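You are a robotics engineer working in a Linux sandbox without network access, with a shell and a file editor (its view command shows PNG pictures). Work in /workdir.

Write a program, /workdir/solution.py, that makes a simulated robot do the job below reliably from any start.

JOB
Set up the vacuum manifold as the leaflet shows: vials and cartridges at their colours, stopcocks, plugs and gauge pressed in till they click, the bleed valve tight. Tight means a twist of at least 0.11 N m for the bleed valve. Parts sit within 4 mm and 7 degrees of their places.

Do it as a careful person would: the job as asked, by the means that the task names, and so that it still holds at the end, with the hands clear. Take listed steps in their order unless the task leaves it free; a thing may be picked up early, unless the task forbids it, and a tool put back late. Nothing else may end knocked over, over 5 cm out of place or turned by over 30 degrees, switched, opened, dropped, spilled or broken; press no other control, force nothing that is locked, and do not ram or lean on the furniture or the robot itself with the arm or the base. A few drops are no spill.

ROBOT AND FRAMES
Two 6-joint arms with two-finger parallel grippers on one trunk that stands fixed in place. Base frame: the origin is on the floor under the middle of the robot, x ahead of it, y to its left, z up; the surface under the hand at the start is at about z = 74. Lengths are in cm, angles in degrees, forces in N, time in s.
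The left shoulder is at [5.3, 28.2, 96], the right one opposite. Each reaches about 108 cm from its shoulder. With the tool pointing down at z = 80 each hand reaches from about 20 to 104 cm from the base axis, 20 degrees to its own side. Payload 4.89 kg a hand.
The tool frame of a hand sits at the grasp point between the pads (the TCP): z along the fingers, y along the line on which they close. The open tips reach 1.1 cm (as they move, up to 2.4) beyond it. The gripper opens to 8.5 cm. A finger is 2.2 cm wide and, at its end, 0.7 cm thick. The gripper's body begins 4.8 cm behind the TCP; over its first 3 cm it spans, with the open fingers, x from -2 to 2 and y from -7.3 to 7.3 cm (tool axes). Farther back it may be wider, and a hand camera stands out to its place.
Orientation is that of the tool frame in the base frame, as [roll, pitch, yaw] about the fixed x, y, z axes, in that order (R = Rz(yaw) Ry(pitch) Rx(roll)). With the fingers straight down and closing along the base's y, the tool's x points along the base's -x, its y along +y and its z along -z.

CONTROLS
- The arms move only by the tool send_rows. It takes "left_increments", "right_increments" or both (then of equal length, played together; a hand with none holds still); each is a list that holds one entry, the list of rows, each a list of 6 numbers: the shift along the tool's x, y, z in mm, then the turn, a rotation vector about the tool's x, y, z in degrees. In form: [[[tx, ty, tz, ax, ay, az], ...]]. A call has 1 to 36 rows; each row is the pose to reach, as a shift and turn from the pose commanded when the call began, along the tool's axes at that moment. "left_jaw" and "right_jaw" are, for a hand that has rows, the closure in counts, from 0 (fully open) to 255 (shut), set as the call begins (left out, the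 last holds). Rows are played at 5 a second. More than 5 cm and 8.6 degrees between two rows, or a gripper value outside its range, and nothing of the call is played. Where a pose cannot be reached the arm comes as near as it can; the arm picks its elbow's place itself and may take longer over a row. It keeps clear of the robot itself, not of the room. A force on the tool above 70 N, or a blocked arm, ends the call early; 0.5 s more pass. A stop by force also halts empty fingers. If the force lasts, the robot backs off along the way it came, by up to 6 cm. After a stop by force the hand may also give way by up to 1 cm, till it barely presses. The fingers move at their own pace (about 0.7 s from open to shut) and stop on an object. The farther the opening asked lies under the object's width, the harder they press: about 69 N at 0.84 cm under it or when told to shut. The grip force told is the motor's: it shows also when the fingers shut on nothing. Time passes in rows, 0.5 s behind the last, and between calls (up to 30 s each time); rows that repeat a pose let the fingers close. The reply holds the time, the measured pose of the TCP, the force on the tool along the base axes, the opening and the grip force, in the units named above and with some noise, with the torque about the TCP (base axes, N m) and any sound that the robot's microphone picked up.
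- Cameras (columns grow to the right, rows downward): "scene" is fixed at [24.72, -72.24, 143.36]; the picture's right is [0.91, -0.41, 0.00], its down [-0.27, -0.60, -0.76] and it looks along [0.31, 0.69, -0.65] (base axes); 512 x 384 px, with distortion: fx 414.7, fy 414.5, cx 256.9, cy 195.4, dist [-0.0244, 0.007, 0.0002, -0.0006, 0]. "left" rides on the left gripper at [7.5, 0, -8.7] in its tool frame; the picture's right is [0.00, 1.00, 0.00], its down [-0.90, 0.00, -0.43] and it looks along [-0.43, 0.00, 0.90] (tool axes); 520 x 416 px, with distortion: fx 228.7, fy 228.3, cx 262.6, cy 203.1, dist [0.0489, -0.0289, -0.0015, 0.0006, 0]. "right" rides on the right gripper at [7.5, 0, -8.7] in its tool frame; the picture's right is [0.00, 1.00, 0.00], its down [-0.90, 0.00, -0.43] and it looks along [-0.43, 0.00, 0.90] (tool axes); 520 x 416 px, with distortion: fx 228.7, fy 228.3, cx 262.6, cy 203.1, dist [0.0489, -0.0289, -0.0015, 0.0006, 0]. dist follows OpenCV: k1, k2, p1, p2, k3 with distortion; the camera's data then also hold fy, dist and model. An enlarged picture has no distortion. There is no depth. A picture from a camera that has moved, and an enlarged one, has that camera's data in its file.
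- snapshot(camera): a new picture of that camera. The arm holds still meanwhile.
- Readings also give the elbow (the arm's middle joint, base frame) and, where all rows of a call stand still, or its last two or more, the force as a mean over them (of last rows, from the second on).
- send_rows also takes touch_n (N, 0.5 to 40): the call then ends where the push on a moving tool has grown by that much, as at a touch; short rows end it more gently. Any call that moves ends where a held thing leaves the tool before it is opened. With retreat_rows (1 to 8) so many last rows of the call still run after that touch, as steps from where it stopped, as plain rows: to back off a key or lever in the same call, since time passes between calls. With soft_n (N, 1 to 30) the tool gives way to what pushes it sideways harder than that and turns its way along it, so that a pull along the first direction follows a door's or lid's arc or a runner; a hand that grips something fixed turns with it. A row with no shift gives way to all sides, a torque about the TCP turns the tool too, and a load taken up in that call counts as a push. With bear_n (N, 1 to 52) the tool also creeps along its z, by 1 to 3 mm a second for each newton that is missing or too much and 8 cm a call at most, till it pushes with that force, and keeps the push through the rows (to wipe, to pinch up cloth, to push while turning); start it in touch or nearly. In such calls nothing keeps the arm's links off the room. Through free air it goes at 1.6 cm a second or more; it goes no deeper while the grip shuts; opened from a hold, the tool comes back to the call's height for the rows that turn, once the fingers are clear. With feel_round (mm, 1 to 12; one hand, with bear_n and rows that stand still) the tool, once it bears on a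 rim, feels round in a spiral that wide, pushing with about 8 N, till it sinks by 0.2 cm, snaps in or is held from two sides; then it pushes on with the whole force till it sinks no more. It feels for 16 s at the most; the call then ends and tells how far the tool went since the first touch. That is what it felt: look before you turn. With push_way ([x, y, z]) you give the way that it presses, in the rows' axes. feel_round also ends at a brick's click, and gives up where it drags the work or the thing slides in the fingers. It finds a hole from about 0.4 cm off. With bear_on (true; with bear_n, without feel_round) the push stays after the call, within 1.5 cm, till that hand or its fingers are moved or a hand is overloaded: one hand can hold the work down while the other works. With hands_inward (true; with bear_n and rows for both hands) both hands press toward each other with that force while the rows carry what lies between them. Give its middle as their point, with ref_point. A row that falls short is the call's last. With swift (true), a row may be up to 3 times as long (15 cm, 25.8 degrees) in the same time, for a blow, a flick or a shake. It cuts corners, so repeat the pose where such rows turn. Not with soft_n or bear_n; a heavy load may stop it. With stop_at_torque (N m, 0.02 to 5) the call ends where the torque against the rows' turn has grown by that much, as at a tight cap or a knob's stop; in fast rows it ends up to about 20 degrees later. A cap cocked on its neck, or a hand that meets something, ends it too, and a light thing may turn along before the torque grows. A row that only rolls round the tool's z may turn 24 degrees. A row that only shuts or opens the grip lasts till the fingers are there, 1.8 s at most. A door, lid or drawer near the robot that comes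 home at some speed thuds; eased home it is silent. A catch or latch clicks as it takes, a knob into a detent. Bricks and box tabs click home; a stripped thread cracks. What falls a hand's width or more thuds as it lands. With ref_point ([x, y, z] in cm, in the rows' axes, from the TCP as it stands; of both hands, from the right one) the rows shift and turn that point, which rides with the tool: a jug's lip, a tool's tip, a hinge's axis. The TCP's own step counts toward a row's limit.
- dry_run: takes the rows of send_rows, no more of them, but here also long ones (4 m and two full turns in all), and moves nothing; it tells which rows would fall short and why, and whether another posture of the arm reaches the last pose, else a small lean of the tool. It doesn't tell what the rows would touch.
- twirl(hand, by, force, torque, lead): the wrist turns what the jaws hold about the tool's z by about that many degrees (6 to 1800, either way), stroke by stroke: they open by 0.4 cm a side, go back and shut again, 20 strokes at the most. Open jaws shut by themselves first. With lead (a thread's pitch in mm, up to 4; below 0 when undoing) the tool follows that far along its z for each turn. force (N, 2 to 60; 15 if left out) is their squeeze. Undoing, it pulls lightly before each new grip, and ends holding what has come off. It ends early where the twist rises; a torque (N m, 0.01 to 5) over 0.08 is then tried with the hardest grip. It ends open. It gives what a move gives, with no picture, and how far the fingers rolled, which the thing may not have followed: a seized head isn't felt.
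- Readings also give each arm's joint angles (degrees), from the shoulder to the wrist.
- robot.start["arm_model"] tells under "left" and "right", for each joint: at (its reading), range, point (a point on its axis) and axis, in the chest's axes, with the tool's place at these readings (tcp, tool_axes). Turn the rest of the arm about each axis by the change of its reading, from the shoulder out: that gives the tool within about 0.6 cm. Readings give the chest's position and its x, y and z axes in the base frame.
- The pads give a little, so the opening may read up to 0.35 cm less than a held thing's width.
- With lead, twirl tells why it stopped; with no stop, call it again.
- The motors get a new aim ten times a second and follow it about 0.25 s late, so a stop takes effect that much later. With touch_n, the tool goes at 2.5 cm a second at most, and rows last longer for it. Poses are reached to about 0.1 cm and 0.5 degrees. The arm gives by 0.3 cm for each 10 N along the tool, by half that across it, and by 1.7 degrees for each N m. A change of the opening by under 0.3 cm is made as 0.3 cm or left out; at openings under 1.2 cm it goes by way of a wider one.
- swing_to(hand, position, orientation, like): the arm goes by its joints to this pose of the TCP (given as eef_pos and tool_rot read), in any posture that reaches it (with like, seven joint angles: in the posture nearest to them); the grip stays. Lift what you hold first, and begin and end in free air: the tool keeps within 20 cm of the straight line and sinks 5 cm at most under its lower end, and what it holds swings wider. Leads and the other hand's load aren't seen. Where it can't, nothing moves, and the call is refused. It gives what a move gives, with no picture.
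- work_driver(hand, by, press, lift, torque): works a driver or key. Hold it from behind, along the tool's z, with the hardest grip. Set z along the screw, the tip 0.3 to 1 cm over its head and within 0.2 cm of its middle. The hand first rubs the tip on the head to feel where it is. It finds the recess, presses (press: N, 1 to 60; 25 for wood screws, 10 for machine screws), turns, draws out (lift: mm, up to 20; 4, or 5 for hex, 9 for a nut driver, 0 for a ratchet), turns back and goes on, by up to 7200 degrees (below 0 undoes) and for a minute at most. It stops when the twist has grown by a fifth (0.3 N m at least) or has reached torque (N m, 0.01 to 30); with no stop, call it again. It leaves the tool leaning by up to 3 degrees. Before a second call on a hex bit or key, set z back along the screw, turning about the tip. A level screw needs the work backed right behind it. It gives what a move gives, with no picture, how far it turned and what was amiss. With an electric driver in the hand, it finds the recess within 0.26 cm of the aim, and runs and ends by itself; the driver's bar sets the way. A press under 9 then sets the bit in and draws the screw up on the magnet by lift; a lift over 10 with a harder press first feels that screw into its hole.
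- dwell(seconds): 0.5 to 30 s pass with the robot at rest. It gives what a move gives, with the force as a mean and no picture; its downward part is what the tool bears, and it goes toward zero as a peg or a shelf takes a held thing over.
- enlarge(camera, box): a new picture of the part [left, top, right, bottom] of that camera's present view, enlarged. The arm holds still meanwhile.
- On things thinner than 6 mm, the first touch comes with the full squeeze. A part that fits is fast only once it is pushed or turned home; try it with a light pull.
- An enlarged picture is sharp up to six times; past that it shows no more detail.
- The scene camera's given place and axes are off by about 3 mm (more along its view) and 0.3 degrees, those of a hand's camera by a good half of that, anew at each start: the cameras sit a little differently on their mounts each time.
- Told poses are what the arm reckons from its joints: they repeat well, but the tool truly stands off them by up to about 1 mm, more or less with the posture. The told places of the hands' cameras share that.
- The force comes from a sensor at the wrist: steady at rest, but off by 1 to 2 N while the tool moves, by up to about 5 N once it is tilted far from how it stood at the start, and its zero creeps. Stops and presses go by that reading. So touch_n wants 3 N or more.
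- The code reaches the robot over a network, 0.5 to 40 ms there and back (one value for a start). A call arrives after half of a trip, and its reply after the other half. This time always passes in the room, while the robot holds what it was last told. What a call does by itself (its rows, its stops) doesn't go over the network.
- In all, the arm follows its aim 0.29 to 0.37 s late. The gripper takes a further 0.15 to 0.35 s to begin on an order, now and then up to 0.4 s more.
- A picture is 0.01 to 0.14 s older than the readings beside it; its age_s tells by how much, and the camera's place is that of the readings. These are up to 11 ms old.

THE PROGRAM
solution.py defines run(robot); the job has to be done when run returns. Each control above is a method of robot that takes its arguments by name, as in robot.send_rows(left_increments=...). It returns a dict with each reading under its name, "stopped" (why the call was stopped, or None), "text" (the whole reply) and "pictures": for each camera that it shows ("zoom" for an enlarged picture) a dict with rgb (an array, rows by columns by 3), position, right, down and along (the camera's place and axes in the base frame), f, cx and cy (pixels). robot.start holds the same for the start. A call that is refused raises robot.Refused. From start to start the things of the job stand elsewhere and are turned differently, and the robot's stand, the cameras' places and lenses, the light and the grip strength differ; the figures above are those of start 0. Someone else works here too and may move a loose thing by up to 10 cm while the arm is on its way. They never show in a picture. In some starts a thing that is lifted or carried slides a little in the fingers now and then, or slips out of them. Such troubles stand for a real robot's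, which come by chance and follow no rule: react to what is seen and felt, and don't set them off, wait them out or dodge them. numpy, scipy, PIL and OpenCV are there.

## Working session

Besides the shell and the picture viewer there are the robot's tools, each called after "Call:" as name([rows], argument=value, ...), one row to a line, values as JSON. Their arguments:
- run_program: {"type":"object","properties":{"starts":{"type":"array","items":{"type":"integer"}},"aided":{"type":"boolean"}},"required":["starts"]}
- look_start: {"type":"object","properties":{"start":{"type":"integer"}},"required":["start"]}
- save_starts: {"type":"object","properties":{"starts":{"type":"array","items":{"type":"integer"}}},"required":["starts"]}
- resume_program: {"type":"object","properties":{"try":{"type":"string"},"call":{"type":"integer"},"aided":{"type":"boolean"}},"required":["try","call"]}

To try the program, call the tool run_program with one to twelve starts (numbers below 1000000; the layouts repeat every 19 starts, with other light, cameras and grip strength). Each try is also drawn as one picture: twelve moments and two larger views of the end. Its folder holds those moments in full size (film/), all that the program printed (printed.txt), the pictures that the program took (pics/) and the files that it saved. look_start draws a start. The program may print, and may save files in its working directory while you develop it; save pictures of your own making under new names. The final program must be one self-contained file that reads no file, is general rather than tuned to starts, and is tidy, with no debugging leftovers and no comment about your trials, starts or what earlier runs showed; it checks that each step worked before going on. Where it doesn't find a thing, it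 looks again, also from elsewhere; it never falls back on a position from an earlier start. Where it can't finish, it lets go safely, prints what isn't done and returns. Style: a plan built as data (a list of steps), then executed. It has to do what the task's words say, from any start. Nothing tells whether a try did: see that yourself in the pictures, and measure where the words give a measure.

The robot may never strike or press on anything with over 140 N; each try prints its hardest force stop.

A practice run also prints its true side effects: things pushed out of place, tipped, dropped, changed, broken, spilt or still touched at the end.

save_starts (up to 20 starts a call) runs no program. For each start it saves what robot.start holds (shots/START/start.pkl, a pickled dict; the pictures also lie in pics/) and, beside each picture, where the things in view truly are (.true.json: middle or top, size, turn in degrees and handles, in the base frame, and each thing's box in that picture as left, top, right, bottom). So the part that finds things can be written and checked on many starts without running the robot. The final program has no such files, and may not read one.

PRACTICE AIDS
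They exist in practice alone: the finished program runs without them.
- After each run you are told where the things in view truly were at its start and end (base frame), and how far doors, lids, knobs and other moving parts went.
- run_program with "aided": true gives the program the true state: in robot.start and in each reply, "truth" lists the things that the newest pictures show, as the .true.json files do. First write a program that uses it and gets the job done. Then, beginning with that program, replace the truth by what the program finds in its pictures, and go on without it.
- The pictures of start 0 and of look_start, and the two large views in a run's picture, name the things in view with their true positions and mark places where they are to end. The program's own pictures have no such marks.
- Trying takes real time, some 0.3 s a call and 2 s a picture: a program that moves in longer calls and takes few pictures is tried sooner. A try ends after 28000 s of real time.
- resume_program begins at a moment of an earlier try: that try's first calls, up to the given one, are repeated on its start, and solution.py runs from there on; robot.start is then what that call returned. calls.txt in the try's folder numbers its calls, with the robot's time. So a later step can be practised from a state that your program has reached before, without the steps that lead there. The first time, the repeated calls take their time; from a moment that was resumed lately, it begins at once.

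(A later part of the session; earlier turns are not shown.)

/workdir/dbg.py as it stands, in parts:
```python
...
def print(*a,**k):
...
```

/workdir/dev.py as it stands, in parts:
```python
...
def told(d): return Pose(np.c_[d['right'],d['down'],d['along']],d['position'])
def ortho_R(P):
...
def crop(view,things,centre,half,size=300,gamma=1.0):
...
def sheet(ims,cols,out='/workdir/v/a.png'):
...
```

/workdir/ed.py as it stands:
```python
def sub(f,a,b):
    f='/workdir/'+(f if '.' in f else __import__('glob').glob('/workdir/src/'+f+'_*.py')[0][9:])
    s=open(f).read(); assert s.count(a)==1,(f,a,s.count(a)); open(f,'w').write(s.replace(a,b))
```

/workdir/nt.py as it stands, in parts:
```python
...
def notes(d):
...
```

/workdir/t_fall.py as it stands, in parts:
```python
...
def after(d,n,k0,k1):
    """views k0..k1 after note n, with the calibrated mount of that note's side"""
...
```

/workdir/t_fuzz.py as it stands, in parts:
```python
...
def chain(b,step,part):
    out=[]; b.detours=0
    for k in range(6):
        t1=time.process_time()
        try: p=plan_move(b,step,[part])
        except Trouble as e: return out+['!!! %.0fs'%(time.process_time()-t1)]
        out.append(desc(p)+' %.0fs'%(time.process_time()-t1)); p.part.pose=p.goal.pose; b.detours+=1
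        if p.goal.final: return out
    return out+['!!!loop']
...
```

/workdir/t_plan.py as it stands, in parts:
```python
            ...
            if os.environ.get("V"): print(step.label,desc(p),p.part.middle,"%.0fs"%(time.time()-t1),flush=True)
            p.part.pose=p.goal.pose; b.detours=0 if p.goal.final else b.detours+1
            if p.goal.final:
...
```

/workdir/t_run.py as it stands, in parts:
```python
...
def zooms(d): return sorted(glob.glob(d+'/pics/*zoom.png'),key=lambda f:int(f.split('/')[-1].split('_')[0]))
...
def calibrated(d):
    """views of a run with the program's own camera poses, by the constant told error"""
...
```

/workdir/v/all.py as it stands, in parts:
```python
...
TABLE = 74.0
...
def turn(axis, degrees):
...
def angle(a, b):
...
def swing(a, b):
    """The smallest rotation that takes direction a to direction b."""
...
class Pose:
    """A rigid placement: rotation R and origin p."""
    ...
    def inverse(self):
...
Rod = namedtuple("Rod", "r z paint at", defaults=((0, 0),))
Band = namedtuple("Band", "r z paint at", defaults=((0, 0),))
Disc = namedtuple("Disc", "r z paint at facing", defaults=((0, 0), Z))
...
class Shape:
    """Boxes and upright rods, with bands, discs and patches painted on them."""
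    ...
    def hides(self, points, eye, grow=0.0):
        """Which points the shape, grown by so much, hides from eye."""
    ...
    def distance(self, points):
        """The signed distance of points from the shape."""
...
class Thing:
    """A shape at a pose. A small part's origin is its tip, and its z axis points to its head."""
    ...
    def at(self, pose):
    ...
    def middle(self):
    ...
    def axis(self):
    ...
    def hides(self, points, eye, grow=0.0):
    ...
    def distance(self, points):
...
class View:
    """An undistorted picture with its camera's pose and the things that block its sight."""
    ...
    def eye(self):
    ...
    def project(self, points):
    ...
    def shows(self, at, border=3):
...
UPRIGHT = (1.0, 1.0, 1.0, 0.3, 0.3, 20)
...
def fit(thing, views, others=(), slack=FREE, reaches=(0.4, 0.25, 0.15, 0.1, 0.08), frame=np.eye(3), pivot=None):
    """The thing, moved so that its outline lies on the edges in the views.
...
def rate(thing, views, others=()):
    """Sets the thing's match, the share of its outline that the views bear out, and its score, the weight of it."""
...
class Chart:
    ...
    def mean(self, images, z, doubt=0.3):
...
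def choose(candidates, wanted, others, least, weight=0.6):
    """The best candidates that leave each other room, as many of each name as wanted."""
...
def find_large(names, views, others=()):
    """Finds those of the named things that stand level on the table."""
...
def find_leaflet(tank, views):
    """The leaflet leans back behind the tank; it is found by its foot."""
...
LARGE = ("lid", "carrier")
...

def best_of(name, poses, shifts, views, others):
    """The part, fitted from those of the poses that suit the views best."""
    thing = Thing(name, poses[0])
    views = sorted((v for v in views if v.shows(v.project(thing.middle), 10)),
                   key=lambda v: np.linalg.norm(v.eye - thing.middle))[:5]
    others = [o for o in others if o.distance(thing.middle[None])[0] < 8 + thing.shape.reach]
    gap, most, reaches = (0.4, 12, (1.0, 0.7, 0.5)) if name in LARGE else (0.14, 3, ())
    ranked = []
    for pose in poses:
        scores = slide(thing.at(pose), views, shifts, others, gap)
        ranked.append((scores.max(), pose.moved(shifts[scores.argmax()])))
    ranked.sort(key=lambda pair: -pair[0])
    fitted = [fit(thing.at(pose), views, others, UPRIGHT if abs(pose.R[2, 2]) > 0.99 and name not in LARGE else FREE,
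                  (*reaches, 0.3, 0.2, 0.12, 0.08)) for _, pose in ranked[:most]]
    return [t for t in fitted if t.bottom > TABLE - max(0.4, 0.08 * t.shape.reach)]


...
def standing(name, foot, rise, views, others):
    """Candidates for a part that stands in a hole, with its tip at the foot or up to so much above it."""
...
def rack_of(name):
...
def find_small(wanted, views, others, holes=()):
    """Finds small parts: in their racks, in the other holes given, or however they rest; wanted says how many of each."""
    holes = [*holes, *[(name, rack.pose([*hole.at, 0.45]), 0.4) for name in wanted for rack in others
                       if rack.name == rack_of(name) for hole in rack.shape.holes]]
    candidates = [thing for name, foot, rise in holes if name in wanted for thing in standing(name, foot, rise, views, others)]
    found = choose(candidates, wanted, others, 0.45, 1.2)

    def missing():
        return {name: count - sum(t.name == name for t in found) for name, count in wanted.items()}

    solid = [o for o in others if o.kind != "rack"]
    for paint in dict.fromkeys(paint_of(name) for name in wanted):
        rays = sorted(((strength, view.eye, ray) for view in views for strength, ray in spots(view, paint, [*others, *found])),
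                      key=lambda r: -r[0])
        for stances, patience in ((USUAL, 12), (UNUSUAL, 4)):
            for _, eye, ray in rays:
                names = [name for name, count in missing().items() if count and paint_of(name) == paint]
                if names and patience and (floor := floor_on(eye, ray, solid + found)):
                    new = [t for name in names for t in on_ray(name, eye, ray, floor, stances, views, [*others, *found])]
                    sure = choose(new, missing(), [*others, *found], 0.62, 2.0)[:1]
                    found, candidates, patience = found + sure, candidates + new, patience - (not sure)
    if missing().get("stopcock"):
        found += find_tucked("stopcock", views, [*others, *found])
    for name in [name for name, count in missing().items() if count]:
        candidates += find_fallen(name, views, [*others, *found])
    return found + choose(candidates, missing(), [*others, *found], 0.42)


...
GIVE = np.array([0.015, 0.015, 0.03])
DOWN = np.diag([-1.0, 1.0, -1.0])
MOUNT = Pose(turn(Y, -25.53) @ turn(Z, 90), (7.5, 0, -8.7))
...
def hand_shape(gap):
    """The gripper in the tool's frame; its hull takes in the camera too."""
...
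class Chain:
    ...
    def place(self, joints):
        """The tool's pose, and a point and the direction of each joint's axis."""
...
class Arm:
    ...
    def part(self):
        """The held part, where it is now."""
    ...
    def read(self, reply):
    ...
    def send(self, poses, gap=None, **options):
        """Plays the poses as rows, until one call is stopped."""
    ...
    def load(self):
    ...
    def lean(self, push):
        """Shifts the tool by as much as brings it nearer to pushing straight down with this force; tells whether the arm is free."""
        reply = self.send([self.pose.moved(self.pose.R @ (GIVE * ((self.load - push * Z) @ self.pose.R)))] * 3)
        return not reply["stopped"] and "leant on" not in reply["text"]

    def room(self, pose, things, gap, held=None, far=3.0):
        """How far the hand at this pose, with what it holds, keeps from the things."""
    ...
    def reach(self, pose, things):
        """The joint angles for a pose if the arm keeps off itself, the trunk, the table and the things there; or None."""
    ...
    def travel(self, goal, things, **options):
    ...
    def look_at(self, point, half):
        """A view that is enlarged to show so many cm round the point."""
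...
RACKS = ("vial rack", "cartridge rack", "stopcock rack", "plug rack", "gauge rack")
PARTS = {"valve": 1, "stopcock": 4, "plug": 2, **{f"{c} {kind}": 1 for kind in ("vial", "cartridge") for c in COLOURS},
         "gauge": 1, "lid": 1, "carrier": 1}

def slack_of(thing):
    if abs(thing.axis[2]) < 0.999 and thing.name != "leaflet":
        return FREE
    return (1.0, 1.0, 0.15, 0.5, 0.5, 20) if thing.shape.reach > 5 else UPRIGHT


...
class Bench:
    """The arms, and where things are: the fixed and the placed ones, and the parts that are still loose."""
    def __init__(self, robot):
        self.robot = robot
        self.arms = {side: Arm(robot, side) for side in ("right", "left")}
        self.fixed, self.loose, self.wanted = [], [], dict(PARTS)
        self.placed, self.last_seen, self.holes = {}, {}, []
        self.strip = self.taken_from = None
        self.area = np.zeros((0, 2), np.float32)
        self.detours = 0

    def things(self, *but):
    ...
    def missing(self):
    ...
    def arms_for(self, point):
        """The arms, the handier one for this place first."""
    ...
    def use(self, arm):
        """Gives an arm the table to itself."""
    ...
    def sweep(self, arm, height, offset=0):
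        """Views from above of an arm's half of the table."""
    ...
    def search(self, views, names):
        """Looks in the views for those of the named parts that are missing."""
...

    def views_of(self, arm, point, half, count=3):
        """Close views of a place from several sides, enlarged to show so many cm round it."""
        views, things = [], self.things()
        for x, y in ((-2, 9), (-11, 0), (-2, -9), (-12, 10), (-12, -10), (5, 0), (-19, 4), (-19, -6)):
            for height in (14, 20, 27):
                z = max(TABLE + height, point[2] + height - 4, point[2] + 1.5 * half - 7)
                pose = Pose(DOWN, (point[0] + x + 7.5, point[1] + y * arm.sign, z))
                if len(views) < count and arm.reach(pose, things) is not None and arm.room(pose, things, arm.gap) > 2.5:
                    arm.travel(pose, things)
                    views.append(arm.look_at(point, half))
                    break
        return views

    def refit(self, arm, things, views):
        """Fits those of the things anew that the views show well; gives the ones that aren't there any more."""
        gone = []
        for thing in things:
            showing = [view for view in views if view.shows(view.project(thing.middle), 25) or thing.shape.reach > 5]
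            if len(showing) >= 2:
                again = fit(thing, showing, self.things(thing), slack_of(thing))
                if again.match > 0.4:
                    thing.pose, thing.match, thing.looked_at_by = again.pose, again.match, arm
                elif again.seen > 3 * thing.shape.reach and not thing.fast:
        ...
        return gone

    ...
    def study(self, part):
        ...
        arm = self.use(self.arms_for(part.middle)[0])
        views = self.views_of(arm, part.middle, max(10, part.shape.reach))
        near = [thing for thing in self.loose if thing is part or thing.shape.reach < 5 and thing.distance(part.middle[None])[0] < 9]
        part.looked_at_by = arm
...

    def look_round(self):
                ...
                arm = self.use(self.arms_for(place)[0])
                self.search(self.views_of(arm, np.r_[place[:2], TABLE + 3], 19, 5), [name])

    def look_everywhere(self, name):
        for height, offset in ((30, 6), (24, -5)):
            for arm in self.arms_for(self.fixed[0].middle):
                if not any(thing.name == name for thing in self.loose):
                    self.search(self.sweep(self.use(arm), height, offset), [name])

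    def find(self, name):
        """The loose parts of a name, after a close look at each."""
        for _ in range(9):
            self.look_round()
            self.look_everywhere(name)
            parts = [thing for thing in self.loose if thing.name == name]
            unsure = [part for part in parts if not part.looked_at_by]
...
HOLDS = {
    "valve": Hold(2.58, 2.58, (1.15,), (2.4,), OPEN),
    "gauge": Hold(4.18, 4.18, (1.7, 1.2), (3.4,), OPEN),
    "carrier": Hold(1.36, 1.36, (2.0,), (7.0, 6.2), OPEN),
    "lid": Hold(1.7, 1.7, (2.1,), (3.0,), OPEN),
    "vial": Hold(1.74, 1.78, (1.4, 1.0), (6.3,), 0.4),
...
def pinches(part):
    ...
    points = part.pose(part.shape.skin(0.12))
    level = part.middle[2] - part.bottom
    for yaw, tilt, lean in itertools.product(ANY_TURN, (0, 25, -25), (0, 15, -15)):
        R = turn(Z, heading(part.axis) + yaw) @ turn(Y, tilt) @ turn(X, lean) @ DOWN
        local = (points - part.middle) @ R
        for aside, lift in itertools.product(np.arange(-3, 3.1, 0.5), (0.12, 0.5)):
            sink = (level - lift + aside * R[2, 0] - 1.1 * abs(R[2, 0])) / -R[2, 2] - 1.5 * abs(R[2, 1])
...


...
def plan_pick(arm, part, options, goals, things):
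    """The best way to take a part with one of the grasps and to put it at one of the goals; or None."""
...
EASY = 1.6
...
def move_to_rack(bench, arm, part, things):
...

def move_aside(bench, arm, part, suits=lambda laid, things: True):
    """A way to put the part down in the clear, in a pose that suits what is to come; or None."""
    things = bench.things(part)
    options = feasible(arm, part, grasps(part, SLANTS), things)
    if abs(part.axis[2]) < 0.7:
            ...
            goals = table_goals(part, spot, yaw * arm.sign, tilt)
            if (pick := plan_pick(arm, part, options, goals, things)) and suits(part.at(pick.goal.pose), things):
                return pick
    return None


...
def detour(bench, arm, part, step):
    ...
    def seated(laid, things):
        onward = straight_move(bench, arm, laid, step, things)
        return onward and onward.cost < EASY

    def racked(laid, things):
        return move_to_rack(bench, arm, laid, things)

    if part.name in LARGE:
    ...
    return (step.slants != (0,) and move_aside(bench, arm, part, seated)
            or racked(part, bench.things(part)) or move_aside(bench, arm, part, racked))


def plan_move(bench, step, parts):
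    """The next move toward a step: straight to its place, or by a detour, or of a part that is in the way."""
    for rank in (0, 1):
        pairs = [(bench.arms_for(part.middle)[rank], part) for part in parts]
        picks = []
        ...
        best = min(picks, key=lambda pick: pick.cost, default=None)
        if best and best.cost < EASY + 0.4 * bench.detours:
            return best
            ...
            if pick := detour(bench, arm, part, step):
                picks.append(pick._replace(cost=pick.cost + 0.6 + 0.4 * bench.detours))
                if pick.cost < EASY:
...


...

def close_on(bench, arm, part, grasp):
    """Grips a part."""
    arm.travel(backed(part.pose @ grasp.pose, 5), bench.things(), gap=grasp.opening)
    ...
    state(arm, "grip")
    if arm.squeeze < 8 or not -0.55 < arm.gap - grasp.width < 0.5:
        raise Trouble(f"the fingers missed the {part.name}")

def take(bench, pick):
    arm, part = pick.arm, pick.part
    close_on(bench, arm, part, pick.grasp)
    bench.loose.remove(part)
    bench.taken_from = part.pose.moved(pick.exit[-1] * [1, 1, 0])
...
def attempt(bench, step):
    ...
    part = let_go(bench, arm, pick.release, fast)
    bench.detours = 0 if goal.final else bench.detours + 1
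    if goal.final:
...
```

```bash
cd /workdir; python3 - <<'E'
from t_fall import *
d='runs/022_start20'; C=calibrated(d)
ims=[cv2.imread(f'{d}/n053.png'),cv2.imread(f'{d}/n054.png'),cv2.imread(f'{d}/n055.png'),cv2.imread(f'{d}/n056.png')]
V,T=after(d,54,1,16)
c=np.array([68.5,-41,75])
for v in V:
    if v.shows(v.project(c),30): ims.append(crop(v,[],c,9,360))
sheet(ims[:12],4)
for n in notes(d)[52:]:
    print(n['n'],[(t['centre'],t['tilt'],t.get('yaw')) for t in n['truth'] if 'stopcock' in t['name'] and t['centre'][2]<80])
E
```

```text
53 [([69.1, -22.9, 74.6], 90, -88.0), ([70.1, -42.8, 75.1], 90, -171.0)]
54 [([70.1, -22.8, 74.6], 90, -80.0), ([70.1, -42.8, 75.1], 90, -171.0)]
55 [([70.1, -22.8, 74.6], 90, -80.0), ([69.8, -43.9, 75.1], 90, -173.0)]
56 [([70.0, -22.8, 74.6], 90, -98.0), ([69.8, -43.9, 75.1], 90, -173.0)]
57 [([54.3, -12.1, 76.8], 90, -45.0), ([69.8, -43.9, 75.1], 90, -173.0)]
58 [([54.2, -12.2, 74.6], 90, -45.0), ([69.8, -43.9, 75.1], 90, -173.0)]
59 [([69.8, -43.9, 75.1], 90, -173.0)]
60 [([69.8, -43.9, 75.1], 90, -173.0)]
61 [([69.8, -43.9, 75.1], 90, -173.0)]
62 [([69.8, -43.9, 75.1], 90, -173.0)]
63 [([69.8, -43.9, 75.1], 90, -173.0)]
```

View /workdir/v/a.png

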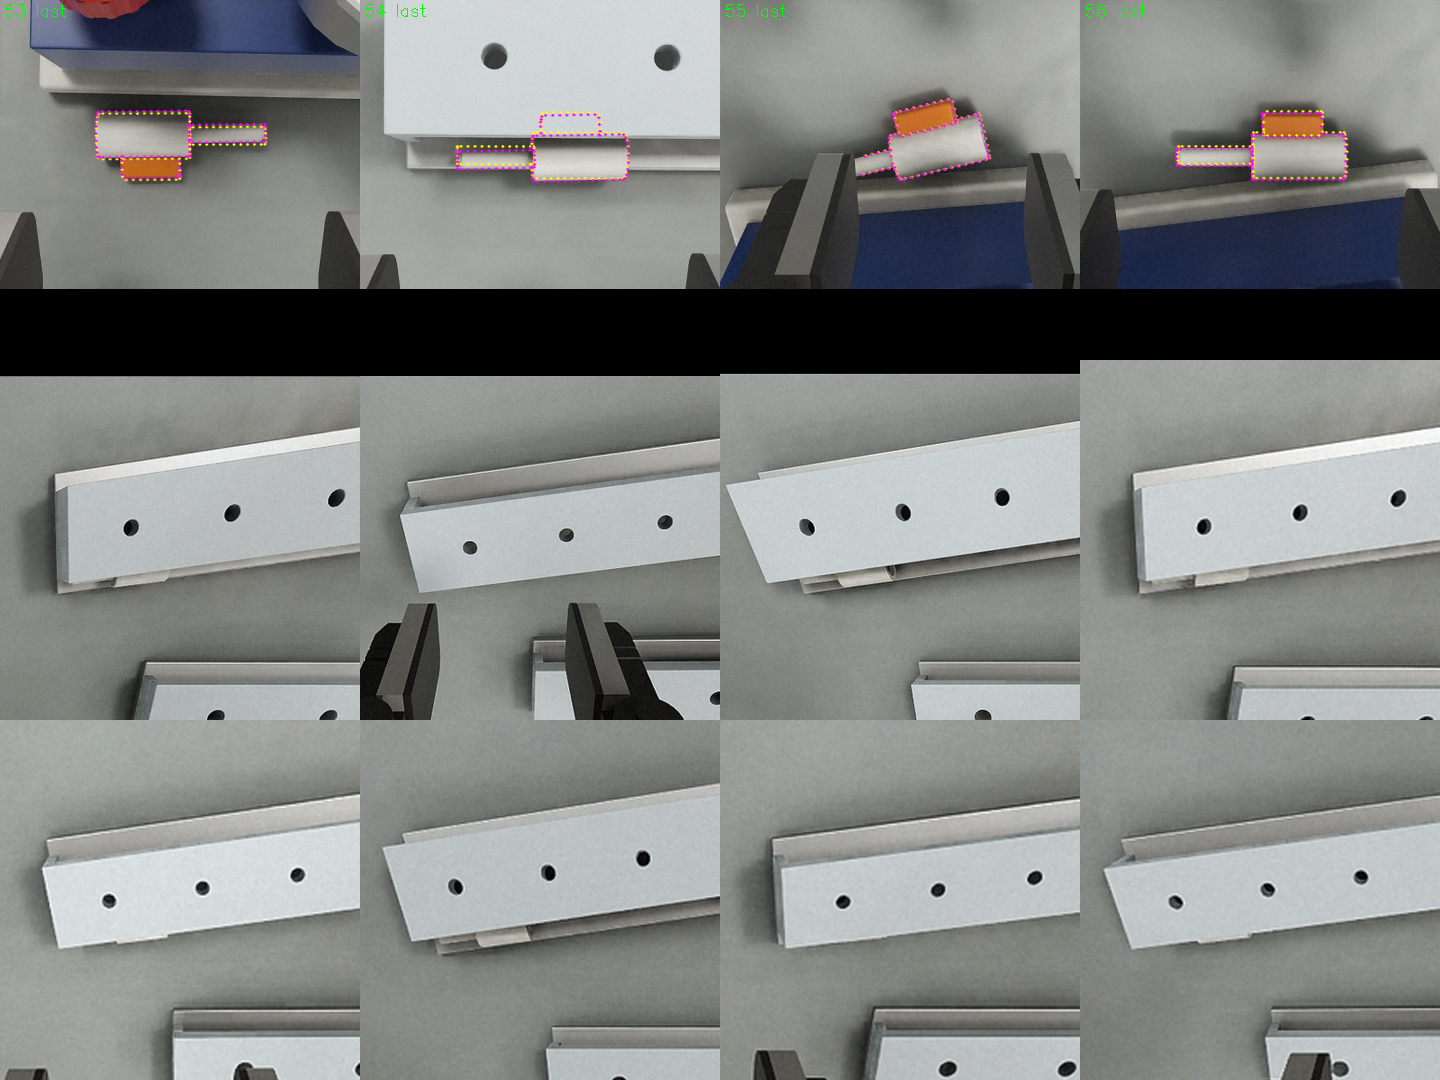

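```bash
cd /workdir; python3 - <<'E'
from ed import sub
# 1 support
sub('c','''    return [t for t in fitted if t.bottom > TABLE - max(0.4, 0.08 * t.shape.reach)]
''','''    return [t for t in fitted if can_rest(t, others)]
''')
sub('c','''def best_of(name''','''def can_rest(thing, others):
    """Whether a thing is neither sunk into the table nor afloat over it and the others."""
    doubt, hull = max(0.4, 0.08 * thing.shape.reach), thing.pose(thing.shape.hull)
    return thing.bottom > TABLE - doubt and (thing.bottom < TABLE + doubt + 0.4 or any(o.distance(hull).min() < doubt for o in others))


def best_of(name''')
# 2 lean
sub('d','''        reply = self.send([self.pose.moved(self.pose.R @ (GIVE * ((self.load - push * Z) @ self.pose.R)))] * 3)
''','''        give = self.pose.R @ np.diag(GIVE) @ self.pose.R.T
        along = give[2] if self.load[2] > 2 else Z * give[2, 2]
        reply = self.send([self.pose.moved(give @ (self.load * [1, 1, 0]) + along * (self.load[2] - push))] * 3)
''')
# 3 racks
sub('e','''                again = fit(thing, showing, self.things(thing), slack_of(thing))
''','''                others = self.things(thing)
                again = fit(thing, showing, others, slack_of(thing))
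                if thing.kind == "rack" and again.match < 0.7 and again.seen > 3 * thing.shape.reach:
                    moved = find_large([thing.name], showing, [other for other in others if other.shape.reach > 5])
                    again = max([again, *(rate(rack, showing, others) for rack in moved)], key=lambda rack: rack.score)
''')
sub('e','''        views = self.views_of(arm, part.middle, max(10, part.shape.reach))
        near =''','''        views = self.views_of(arm, part.middle, max(10, part.shape.reach), part=part)
        self.refit(arm, [rack for rack in self.fixed if rack.kind == "rack" and rack.distance(part.middle[None])[0] < 5], views)
        near =''')
# 5 standpoints
sub('e','''    def views_of(self, arm, point, half, count=3):
        """Close views of a place from several sides, enlarged to show so many cm round it."""
        views, things = [], self.things()
        for x, y in ((-2, 9), (-11, 0), (-2, -9), (-12, 10), (-12, -10), (5, 0), (-19, 4), (-19, -6)):
            for height in (14, 20, 27):
                z = max(TABLE + height, point[2] + height - 4, point[2] + 1.5 * half - 7)
                pose = Pose(DOWN, (point[0] + x + 7.5, point[1] + y * arm.sign, z))
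                if len(views) < count and arm.reach(pose, things) is not None and arm.room(pose, things, arm.gap) > 2.5:
                    arm.travel(pose, things)
                    views.append(arm.look_at(point, half))
                    break
        return views
''','''    def views_of(self, arm, point, half, count=3, part=None):
        """Close views of a place from several sides, enlarged to show so many cm round it; least hidden for a part there."""
        things, poses = self.things(), []
        for (x, y, yaw), heights in itertools.product(STANDPOINTS, [(14, 20, 27)]):
            R = turn(Z, yaw * arm.sign) @ DOWN
            for height in heights:
                z = max(TABLE + height, point[2] + height - 4, point[2] + 1.5 * half - 7)
                pose = Pose(R, (point[0] + x, point[1] + y * arm.sign, z) - R[:, 0] * MOUNT.p[0])
                if arm.reach(pose, things) is not None and arm.room(pose, things, arm.gap) > 2.5:
                    poses.append(pose)
                    break
        if part and part.axis[2] < 0.9:
            hidden = [hidden_share(part, pose(MOUNT.p), self.things(part)) for pose in poses]
            poses = [poses[k] for k in np.argsort(np.maximum(hidden, min(hidden, default=0) + 0.15), kind="stable")]
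        views = []
        for pose in poses[:count]:
            arm.travel(pose, things)
            views.append(arm.look_at(point, half))
        return views
'''.replace('''for (x, y, yaw), heights in itertools.product(STANDPOINTS, [(14, 20, 27)]):''','for x, y, yaw in STANDPOINTS:').replace('in heights:','in (14, 20, 27):'))
sub('e','''def slack_of(thing):''','''# Where a camera stands from what it looks at, ahead and outward, and how the hand is turned there.
STANDPOINTS = ((-2, 9, 0), (-11, 0, 0), (-2, -9, 0), (-12, 10, 0), (12, -6, 150), (12, 6, -150),
               (-12, -10, 0), (5, 0, 0), (-19, 4, 0), (-19, -6, 0))


def hidden_share(part, eye, others):
    points = part.pose(part.shape.hull)
    return np.mean(np.any([other.hides(points, eye, -0.05) for other in others], axis=0))


def slack_of(thing):''')
sub('e','''np.r_[place[:2], TABLE + 3], 19, 5), [name])''','''np.r_[place[:2], TABLE + 3], 19, 6), [name])''')
sub('e','''    def look_everywhere(self, name):
        for height, offset in ((30, 6), (24, -5)):
            for arm in self.arms_for(self.fixed[0].middle):
                if not any(thing.name == name for thing in self.loose):
                    self.search(self.sweep(self.use(arm), height, offset), [name])
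''','''    def look_everywhere(self, name):
        """Looks all over the table, and then round each thing that can hide it, till a part of this name is known."""
        for (height, offset), arm in itertools.product(((30, 6), (24, -5)), self.arms_for(self.fixed[0].middle)):
            if not any(thing.name == name for thing in self.loose):
                self.search(self.sweep(self.use(arm), height, offset), [name])
        for cover in sorted((t for t in self.fixed if t.kind in ("rack", "tank")), key=lambda t: t.name != rack_of(name)):
            if not any(thing.name == name for thing in self.loose):
                arm = self.use(self.arms_for(cover.middle)[0])
                views = self.views_of(arm, cover.middle, cover.shape.reach + 2, 6)
                self.refit(arm, [cover], views)
                self.search(views, [name])
''')
sub('e','''        self.detours = 0
''','''        self.detours = []
''')
# 4 move_aside
sub('g','''def move_aside(bench, arm, part, suits=lambda laid, things: True):
    """A way to put the part down in the clear, in a pose that suits what is to come; or None."""
    things = bench.things(part)
''','''def move_aside(bench, arm, part, onward=lambda laid, things: 0):
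    """A way to put the part down in the clear, in a pose not yet tried from which the way onward costs little; or None."""
    things, best, least = bench.things(part), None, np.inf
''')
sub('g','''            if (pick := plan_pick(arm, part, options, goals, things)) and suits(part.at(pick.goal.pose), things):
                return pick
    return None
''','''            tried = any(np.linalg.norm(pose.p - goals[0].pose.p) < 1 for pose in bench.detours)
            if least >= EASY and not tried and (pick := plan_pick(arm, part, options, goals, things)):
                if (cost := onward(part.at(pick.goal.pose), things)) < least:
                    best, least = pick, cost
    return best
''')
sub('g','''        return onward and onward.cost < EASY

    def racked(laid, things):
        return move_to_rack(bench, arm, laid, things)
''','''        return onward.cost if onward and onward.cost < EASY else np.inf

    def racked(laid, things):
        onward = move_to_rack(bench, arm, laid, things)
        return onward.cost - 0.6 if onward else np.inf
''')
sub('g','''            or racked(part, bench.things(part)) or''','''            or move_to_rack(bench, arm, part, bench.things(part)) or''')
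sub('g','''    for rank in (0, 1):
''','''    impatience = 0.4 * len(bench.detours)
    for rank in (0, 1):
''')
sub('g','EASY + 0.4 * bench.detours','EASY + impatience')
sub('g','pick.cost + 0.6 + 0.4 * bench.detours','pick.cost + 0.6 + impatience')
sub('i','''bench.detours = 0 if goal.final else bench.detours + 1''','''bench.detours = [] if goal.final else [*bench.detours, goal.pose]''')
# 6 other grips
sub('h','''def close_on(bench, arm, part, grasp):
    """Grips a part."""''','''def close_on(bench, arm, part, grasp, exact=True):
    """Grips a part as planned or, where that needn't be exact, by a narrower piece of it."""''')
sub('h','''    if arm.squeeze < 8 or not -0.55 < arm.gap - grasp.width < 0.5:
''','''    narrowest = grasp.width - 0.55
    if not exact and arm.room(arm.pose, bench.things(part), arm.gap) > -0.15:
        narrowest = min(narrowest, HOLDS[part.kind].width - 0.2)
    if arm.squeeze < 8 or not narrowest < arm.gap < grasp.width + 0.5:
''')
sub('h','''    close_on(bench, arm, part, pick.grasp)
''','''    close_on(bench, arm, part, pick.grasp, exact=pick.goal.base is not None)
''')
# 8
sub('f','''itertools.product(np.arange(-3, 3.1, 0.5), (0.12, 0.5)):''','''itertools.product(np.arange(-3, 3.1, 0.5), lifts):''')
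sub('f','''    level = part.middle[2] - part.bottom
''','''    level, lifts = part.middle[2] - part.bottom, (0.12, 0.5) if part.bottom < TABLE + 0.25 else (-0.2, 0.12, 0.5)
''')
E
sed -i 's/b.detours=0/b.detours=[]/; s/b.detours+=1/b.detours.append(p.goal.pose)/' t_fuzz.py; grep -n detours t_plan.py; cat t_plan.py
```

```text
22:            p.part.pose=p.goal.pose; b.detours=0 if p.goal.final else b.detours+1
from dev import *
import pickle
class R: start=pickle.load(open('shots/0/start.pkl','rb'))
def desc(p):
    t=p.part.pose@p.grasp.pose; g=p.goal.pose@p.grasp.pose
    return '%s %s(%.0f)%s c%.1f sl%.0f %.0f>%.0f ex%d'%(p.arm.side[0],p.part.name,angle(p.part.axis,Z),'' if p.goal.final else ' REST(%.0f)'%angle(p.goal.pose.R[:,2],Z),p.cost,angle(p.grasp.pose.R[:,2],-Z),angle(t.R[:,2],-Z),angle(g.R[:,2],-Z),len(p.exit))
for s in map(int,sys.argv[1:]):
    A=[Thing(n,Pose(r,p)) for n,r,p in pickle.load(open(f'v/all{s}.pkl','rb'))]
    b=Bench(R); b.loose=[t for t in A if t.name in PARTS]; b.fixed=[t for t in A if t.name not in PARTS]
    for t in A:   # rest on table
        low=t.pose(t.shape.hull)[:,2].min()
        if low<74.2 and t.name!='leaflet': t.pose=t.pose.moved(Z*(74-low))
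    b.area=cv2.convexHull(np.float32(np.vstack([t.pose(t.shape.hull)[:,:2] for t in A]))); out=[]; t0=time.time()
    for step in {s_.label:s_ for s_ in build_plan(dict(zip(COLOURS[::-1],SLOTS)))}.values():
        for k in range(4):
            parts=[t for t in b.loose if t.name==step.part]; t1=time.time()
            if not parts: out.append(step.part+' missing'); break
            try: p=plan_move(b,step,parts)
            except Trouble as e: out.append('!!!'+str(e)); break
            if not p.goal.final or p.cost>1.3 or s==0 or time.time()-t1>8 or p.arm.sign*p.part.middle[1]<-10: out.append(desc(p)+' %.0fs'%(time.time()-t1))
            if os.environ.get("V"): print(step.label,desc(p),p.part.middle,"%.0fs"%(time.time()-t1),flush=True)
            p.part.pose=p.goal.pose; b.detours=0 if p.goal.final else b.detours+1
            if p.goal.final:
                if p.part.name in LARGE: p.part.pose=Pose(b.fixed[0].pose.R,p.goal.pose.p)
                b.settle(p.part,step.label); break
        if not b.named(step.base): break
        if out and (out[-1].startswith('!!!') or out[-1].endswith('missing')):
            b.fixed.append(Thing(step.part,b.named(step.base)[0].pose@Pose(turn(Z,180),step.seat))); b.loose=[t for t in b.loose if t not in parts[:1]]; out[-1]+='.'; out.append('')
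    print(s,'%.0fs'%(time.time()-t0),' | '.join(out),flush=True)
```

```bash
cd /workdir; sed -i 's/b.detours=0 if p.goal.final else b.detours+1/b.detours=[] if p.goal.final else [*b.detours,p.goal.pose]/' t_plan.py; cat t_small.py | head -40; ls sv | head -5; cat > t_surv.py <<'E'
from t_fall import *
import pickle
class R: start=pickle.load(open('shots/0/start.pkl','rb'))
def survey_views(d):
    C=calibrated(d); F=zooms(d); P=[load(f) for f in F[:32]]; fixes={}
    calls={int(l.split()[0].rstrip(':.')):l for l in open(d+'/calls.txt') if l.split() and l.split()[0].rstrip(':.').isdigit()}
    side=lambda f:'left' if 'left' in calls[int(f.split('/')[-1].split('_')[0])] else 'right'
    for n,(note,view,k) in C.items(): fixes.setdefault(side(F[k]),(ortho_R(told(load(F[k]))).inverse()@view.camera,note['bal']))
    V=[]
    for f,p in zip(F,P):
        if abs(p['position'][2]-113.2)<.6 and p['f']<500 and side(f) in fixes:
            fix,bal=fixes[side(f)]; cam=ortho_R(told(p))@fix; V.append(View(p,cam,bal,[Thing('hand',cam@MOUNT.inverse(),hand_shape(8.5))]))
    return V
if __name__=='__main__':
  for d in sys.argv[1:]:
    V=survey_views(d); b=Bench(R); t0=time.time()
    b.fixed+=find_large(['tank'],V); b.fixed+=find_leaflet(b.fixed[0],V); b.search(V,LARGE); b.fixed+=find_large(RACKS,V,b.things()); b.search(V,PARTS)
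    print(d,len(V),'%.0fs'%(time.time()-t0),'missing',b.missing(),[(t.name,t.middle.round(1).tolist(),round(angle(t.axis,Z)),round(t.match,2)) for t in b.loose if t.match<.6 or t.kind=='vial' and t.axis[2]<.9],flush=True)
E
head -5 runs/022_start54/calls.txt; OMP_NUM_THREADS=1 python3 t_surv.py runs/022_start54
```

```text
from t_big2 import *
def allbig(s):
    R,L=survey(s); T=bigs(s); tank=[t for t in T if t.name=='tank'][0]
    return R,L,T+find_leaflet(tank,R+L)
NAME=lambda n:{'luer stopcock':'stopcock','blanking plug':'plug'}.get(n,n.replace('-banded',''))
RIGHT={'stopcock':4,'plug':2,'valve':1}; LEFT={f'{c} {k}':1 for c in COLOURS for k in('vial','cartridge')}
def compare(s,F):
    TT=[t for t in truth(s) if 'lid' not in t['name'] and 'carrier' not in t['name']]; out=[]
    for f in F:
        c=[t for t in TT if NAME(t['name'])==f.name]
        d=min([np.linalg.norm(f.middle-t['centre']) for t in c],default=-1)
        if d>0.35 or f.match<0.55 or (d<0 and (f.match<.7 or angle(f.axis,Z)>5)): out.append('%s d%.1f m%.2f tilt%.0f z%.1f s%.0f'%(f.name,d,f.match,angle(f.axis,Z),f.middle[2]-74,f.score))
    for t in TT:
        if not any(f.name==NAME(t['name']) and np.linalg.norm(f.middle-t['centre'])<1 for f in F): out.append('MISS %s %s tilt %s'%(NAME(t['name']),t['centre'],t.get('tilt')))
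    return out
if __name__=='__main__':
  res={}
  for s in map(int,sys.argv[2:]):
    R,L,T=allbig(s); t0=time.time()
    F=find_small({**RIGHT,'gauge':1},R,T); t1=time.time(); F+=find_small(LEFT,L,T)
    print(s,'%.0f+%.0fs'%(t1-t0,time.time()-t1),len(F),' | '.join(compare(s,F)),flush=True)
    pickle.dump([(t.name,t.pose.R,t.pose.p) for t in T+F],open(f'v/all{s}.pkl','wb'))
0
1
10
11
12
1 3.3 s send_rows
2 6.6 s send_rows
3 6.6 s enlarge
4 6.6 s enlarge
5 8.8 s send_rows
runs/022_start54 24 28s missing {} [('red vial', [48.7, 21.2, 78.7], 0, np.float64(0.54)), ('green vial', [48.7, 16.8, 78.7], 0, np.float64(0.49)), ('blue vial', [48.6, 25.6, 78.7], 0, np.float64(0.54)), ('yellow vial', [50.7, -1.4, 75.3], 90, np.float64(0.47))]
```

```bash
cd /workdir; python3 - <<'E'
s=open('t_surv.py').read()
a=s.index("    calls="); b=s.index("    V=[]")
s=s[:a]+"""    side=lambda f:'left' if load(f)['position'][1]>0 else 'right'
    for n,(note,view,k) in C.items():
        if note['tag']=='last' and abs(view.eye[1])>12: fixes.setdefault(side(F[k]),(ortho_R(told(load(F[k]))).inverse()@view.camera,note['bal']))
"""+s[b:]
open('t_surv.py','w').write(s)
E
OMP_NUM_THREADS=1 python3 - <<'E'
from t_surv import *
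d='runs/022_start54'; V=survey_views(d); T=[Thing(a,Pose(r,p)) for a,r,p in notes(d)[0]['things']]
big=[t for t in T if t.shape.reach>5]; rack=[t for t in T if t.name=='vial rack'][0]; ims=[]
for name,hole in zip(('yellow vial','blue vial','red vial','green vial'),rack.shape.holes[::int(np.sign(-rack.pose.R[1,1]))]):
    c=standing(name,rack.pose([*hole.at,.45]),.4,V,big)
    for t in c:
        print(name,t.middle,'%.2f %.1f %.1f'%(t.match,t.score,t.seen))
        vs=sorted((v for v in V if v.shows(v.project(t.middle),10)),key=lambda v:np.linalg.norm(v.eye-t.middle))[:5]
        ims+=[crop(v,[],t.middle+2*Z,3,200) for v in vs]
sheet(ims,5)
E
```

```text
yellow vial [48.77 30.3  78.17] 0.44 6.6 48.0
blue vial [48.68 25.9  78.2 ] 0.55 11.8 48.1
red vial [48.68 21.5  78.17] 0.55 17.2 69.3
green vial [48.69 17.09 78.16] 0.51 14.3 69.3
```

View /workdir/v/a.png

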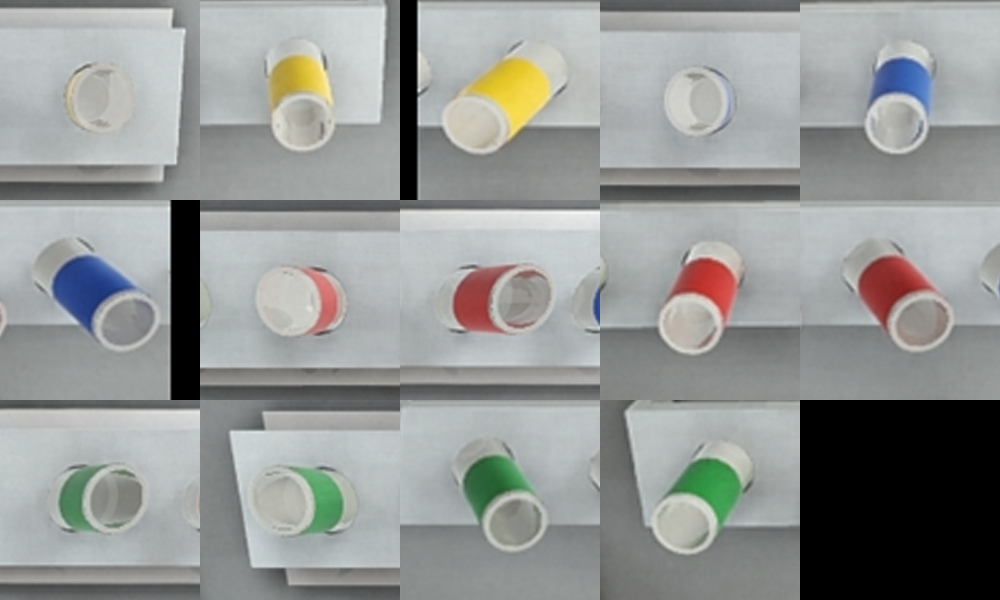

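```bash
cd /workdir; python3 - <<'E'
from ed import sub
sub('c','''    """Whether a thing is neither sunk into the table nor afloat over it and the others."""
    doubt, hull = max(0.4, 0.08 * thing.shape.reach), thing.pose(thing.shape.hull)
    return thing.bottom > TABLE - doubt and (thing.bottom < TABLE + doubt + 0.4 or any(o.distance(hull).min() < doubt for o in others))
''','''    """Whether a thing is neither afloat nor sunk into the table or the others; an upright one may stand in a port."""
    doubt, height = max(0.4, 0.08 * thing.shape.reach), thing.bottom - TABLE
    gap = min((other.distance(thing.pose(thing.shape.hull)).min() for other in others), default=np.inf)
    return height > -doubt and min(height - 0.4, gap) < doubt and (gap > -doubt or thing.axis[2] > 0.9)
''')
sub('c','found = choose(candidates, wanted, others, 0.45, 1.2)','found = choose(candidates, wanted, others, 0.4, 1.0)')
E
export OMP_NUM_THREADS=1; (python3 t_surv.py runs/022_start{54,20,48,49} runs/021_start{7,8,29,37} > v/o1.txt & python3 t_surv.py runs/022_start{53,55,56} runs/018_start* > v/o2.txt; wait); cat v/o1.txt v/o2.txt | sed 's/np.float64//g'
```

```text
runs/022_start54 24 24s missing {} [('red vial', [48.7, 21.5, 78.2], 0, (0.55)), ('green vial', [48.7, 17.1, 78.2], 0, (0.51)), ('blue vial', [48.7, 25.9, 78.2], 0, (0.55)), ('yellow vial', [48.8, 30.3, 78.2], 0, (0.44))]
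runs/022_start20 24 29s missing {} [('red vial', [64.3, 24.7, 78.2], 0, (0.58)), ('yellow vial', [64.9, 33.4, 78.2], 0, (0.54)), ('green vial', [63.9, 20.3, 78.2], 0, (0.52)), ('blue vial', [64.6, 29.0, 78.1], 0, (0.52))]
runs/022_start48 24 22s missing {} [('yellow vial', [51.3, 34.6, 78.2], 0, (0.57)), ('green vial', [50.4, 21.4, 78.2], 0, (0.56)), ('red vial', [50.7, 25.8, 78.2], 0, (0.55)), ('blue vial', [51.0, 30.2, 78.2], 0, (0.55))]
runs/022_start49 24 38s missing {} [('green vial', [56.6, 22.7, 78.1], 0, (0.56)), ('yellow vial', [59.8, 35.5, 78.1], 0, (0.52)), ('blue vial', [58.8, 31.2, 78.1], 0, (0.51)), ('red vial', [57.7, 27.0, 78.0], 0, (0.44)), ('gauge', [39.6, 52.1, 75.9], 90, (0.5))]
runs/022_start53 24 25s missing {} [('red vial', [49.1, 17.6, 78.2], 0, (0.59)), ('yellow vial', [50.2, 26.3, 78.2], 0, (0.56)), ('green vial', [48.6, 13.3, 78.2], 0, (0.5))]
runs/022_start55 24 25s missing {} [('red vial', [59.7, 32.6, 78.1], 0, (0.54)), ('yellow vial', [59.5, 41.4, 78.2], 0, (0.51)), ('blue vial', [59.6, 37.0, 78.1], 0, (0.51)), ('green vial', [59.7, 28.2, 78.1], 0, (0.42))]
runs/022_start56 24 67s missing {} [('blue vial', [56.0, 25.0, 78.3], 0, (0.59)), ('red vial', [55.6, 20.6, 78.2], 0, (0.55)), ('yellow vial', [56.4, 29.3, 78.2], 0, (0.59)), ('green vial', [55.3, 16.2, 78.2], 0, (0.5))]
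runs/018_start25 24 18s missing {} [('blue vial', [53.9, 22.6, 78.2], 0, (0.58)), ('red vial', [54.2, 18.2, 78.2], 0, (0.56)), ('green vial', [54.5, 13.8, 78.2], 0, (0.58)), ('yellow vial', [53.6, 27.0, 78.2], 0, (0.59))]
runs/018_start5 24 18s missing {} []
runs/018_start7 24 25s missing {} [('red vial', [59.0, 24.4, 78.2], 0, (0.49)), ('yellow vial', [60.7, 33.0, 78.1], 0, (0.44)), ('green vial', [58.2, 20.1, 78.2], 0, (0.42)), ('blue vial', [59.9, 28.7, 78.1], 0, (0.47))]
runs/018_start8 24 18s missing {} [('yellow vial', [67.1, 34.7, 78.2], 0, (0.59)), ('green vial', [65.4, 21.6, 78.1], 0, (0.57))]
runs/018_start9 24 23s missing {} [('red vial', [50.6, 24.5, 78.1], 0, (0.57)), ('yellow vial', [48.6, 33.1, 78.2], 0, (0.52)), ('green vial', [51.5, 20.2, 78.2], 0, (0.49)), ('blue vial', [49.5, 28.8, 78.3], 0, (0.55)), ('plug', [51.2, -26.2, 74.4], 91, (0.45))]Traceback (most recent call last):
  File "/workdir/t_surv.py", line 17, in <module>
    b.fixed+=find_large(['tank'],V); b.fixed+=find_leaflet(b.fixed[0],V); b.search(V,LARGE); b.fixed+=find_large(RACKS,V,b.things()); b.search(V,PARTS)
                                                           ~~~~~~~^^^
IndexError: list index out of range
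```

```bash
cd /workdir; grep -E "^   (gauge|plug) " runs/022_start49/log.txt runs/018_start9/log.txt; export OMP_NUM_THREADS=1; cat > t_vial.py <<'E'
from t_surv import *
def mk(colour,var,r=0.87, band0=4.38, band1=7.15, top=7.4, bore=0.72):
    P=[Rod(r, (0, top), None), Band(r + 0.01, (band0, band1), colour)]
    P+={'0':[Disc(r + 0.02, top, "light"), Disc(bore, top, "any")],'A':[Disc(r + 0.02, top, "light")],'B':[Disc(r + 0.02, top, "any")]}[var]
    return Shape(P)
res={v:{} for v in '0AB'}
for d in sys.argv[1:]:
    V=survey_views(d); N=notes(d); T=[Thing(a,Pose(r,p)) for a,r,p in N[0]['things']]; big=[t for t in T if t.shape.reach>5]; C=calibrated(d)
    for var in res:
        for t in T:
            if t.kind=='vial' and t.axis[2]>.9:
                vs=sorted((v for v in V if v.shows(v.project(t.middle),10)),key=lambda v:np.linalg.norm(v.eye-t.middle))[:5]
                f=fit(Thing(t.name,t.pose,mk(t.name.split()[0],var)),vs,big,UPRIGHT); res[var].setdefault('survey',[]).append([f.match,*(f.middle-t.middle)])
        for n,view,k in C.values():
            if n['a'][0].endswith('vial') and n['tag'] in('last','confirm'):
                part=Thing(n['a'][0],Pose(*n['b'][1:]),mk(n['a'][0].split()[0],var))
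                f=fit(part,[view],[],(.3,.3,.05,.5,.5,1.5),(.2,.15,.1,.06),swing(Z,view.eye-part.middle)); res[var].setdefault(n['tag'],[]).append([f.match,*(f.middle-part.middle)])
for var,r in res.items():
    for tag,a in r.items(): a=np.array(a); print(var,tag,len(a),'m min/mean',a[:,0].min().round(2),a[:,0].mean().round(2),'shift',a[:,1:].mean(0),a[:,1:].std(0),np.abs(a[:,1:]).max(0))
E
python3 t_vial.py runs/022_start{54,20,49,55} runs/018_start{7,9}
```

```text
runs/022_start49/log.txt:   gauge rack [ 74.78 -36.37  75.05] tilt 0 m0.81
runs/022_start49/log.txt:   plug rack [ 51.33 -32.    75.  ] tilt 0 m0.91
runs/022_start49/log.txt:   plug [ 52.6  -20.63  74.74] tilt 92 m0.83
runs/022_start49/log.txt:   plug [ 46.99 -39.66  74.69] tilt 90 m0.83
runs/022_start49/log.txt:   gauge [39.64 52.13 75.99] tilt 90 m0.52
runs/018_start9/log.txt:   gauge rack [ 68.55 -36.93  75.07] tilt 0 m0.88
runs/018_start9/log.txt:   plug rack [ 41.04 -32.81  75.01] tilt 0 m0.91
runs/018_start9/log.txt:   plug [ 36.04 -35.39  74.67] tilt 92 m0.81
runs/018_start9/log.txt:   gauge [ 58.64 -32.57  76.19] tilt 0 m0.63
runs/018_start9/log.txt:   plug [ 51.74 -26.04  74.34] tilt 81 m0.43
0 survey 22 m min/mean 0.42 0.51 shift [ 0.02  0.   -0.02] [0.03 0.02 0.05] [0.06 0.07 0.17]
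0 last 24 m min/mean 0.5 0.76 shift [-0.    0.    0.01] [0. 0. 0.] [0.01 0.   0.01]
0 confirm 22 m min/mean 0.43 0.66 shift [-0.    0.01  0.01] [0.01 0.01 0.01] [0.02 0.03 0.02]
A survey 22 m min/mean 0.47 0.57 shift [ 0.02  0.   -0.03] [0.03 0.02 0.05] [0.06 0.07 0.18]
A last 24 m min/mean 0.59 0.78 shift [-0.01 -0.    0.01] [0. 0. 0.] [0.01 0.01 0.01]
A confirm 22 m min/mean 0.39 0.66 shift [-0.    0.01  0.  ] [0.01 0.01 0.01] [0.02 0.03 0.01]
B survey 22 m min/mean 0.48 0.6 shift [ 0.02 -0.   -0.05] [0.03 0.02 0.06] [0.08 0.07 0.2 ]
B last 24 m min/mean 0.59 0.78 shift [-0.01 -0.    0.01] [0. 0. 0.] [0.01 0.01 0.01]
B confirm 22 m min/mean 0.4 0.66 shift [-0.    0.01  0.  ] [0.01 0.01 0.01] [0.02 0.03 0.01]
```

```bash
cd /workdir; python3 - <<'E'
from ed import sub
sub('a','''top=7.4, bore=0.72):''','''top=7.4):''')
sub('a','''Disc(r + 0.02, top, "light"), Disc(bore, top, "any")])


def stopcock''','''Disc(r + 0.02, top, "any")])


def stopcock''')
E
OMP_NUM_THREADS=1 python3 - <<'E'
from t_surv import *
ims=[]
d='runs/022_start49'; V=survey_views(d); T=[Thing(a,Pose(r,p)) for a,r,p in notes(d)[0]['things']]
big=[t for t in T if t.shape.reach>5]; rack=[t for t in T if t.name=='gauge rack'][0]
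for hole in rack.shape.holes:
    c=standing('gauge',rack.pose([*hole.at,.45]),.4,V,big)
    print(rack.pose([*hole.at,.45]),[(t.middle,round(t.match,2),round(t.score,1),round(t.seen)) for t in c])
t=Thing('gauge',Pose(p=(71.4,-37.03,74.15)))
vs=sorted((v for v in V if v.shows(v.project(t.middle),10)),key=lambda v:np.linalg.norm(v.eye-t.middle))[:5]
t=fit(t,vs,big); print(t.pose.p,t.axis,t.match,can_rest(t,big))
ims+=[crop(v,[t,rack],t.middle,7,280) for v in vs]; ims+=[ims[0]*0]*(5-len(ims))
d='runs/018_start9'; V=survey_views(d); T=[Thing(a,Pose(r,p)) for a,r,p in notes(d)[0]['things']]
t=[t for t in T if t.name=='plug' and t.middle[0]>45][0]
vs=sorted((v for v in V if v.shows(v.project(t.middle),10)),key=lambda v:np.linalg.norm(v.eye-t.middle))[:5]
ims+=[crop(v,[t],t.middle,5,280) for v in vs]
sheet(ims,5)
E
grep -A4 "Step: gauge" runs/022_start49/log.txt | cut -c1-150
```

```text
[ 75.7  -39.48  74.4 ] [(array([ 75.48, -39.31,  76.34]), np.float64(0.16), np.float64(-15.9), 115)]
[ 73.85 -33.25  74.4 ] [(array([ 73.67, -33.22,  76.36]), np.float64(0.15), np.float64(-17.1), 116)]
[ 71.5  -37.02  74.08] [-0.02 -0.01  1.  ] 0.6337325469214371 True
Step: gauge
  > right gauge [ 71.38 -37.07  76.25] tilt 0 -> SEAT c0.1 slant 0 handtilt 0>0 ex1
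 [5] last gauge m0.65 tip shift [-0.03  0.   -0.03] turn [ 0.2 -0.1 -0.3] 
    grip tcp [ 71.4  -37.06  78.97] L [-1.2  0.5  0.2] gap 4.20/62
 [6] hold gauge m0.87 tip shift [ 0.07  0.01 -0.14] turn [-0.  0.  0.] 
```

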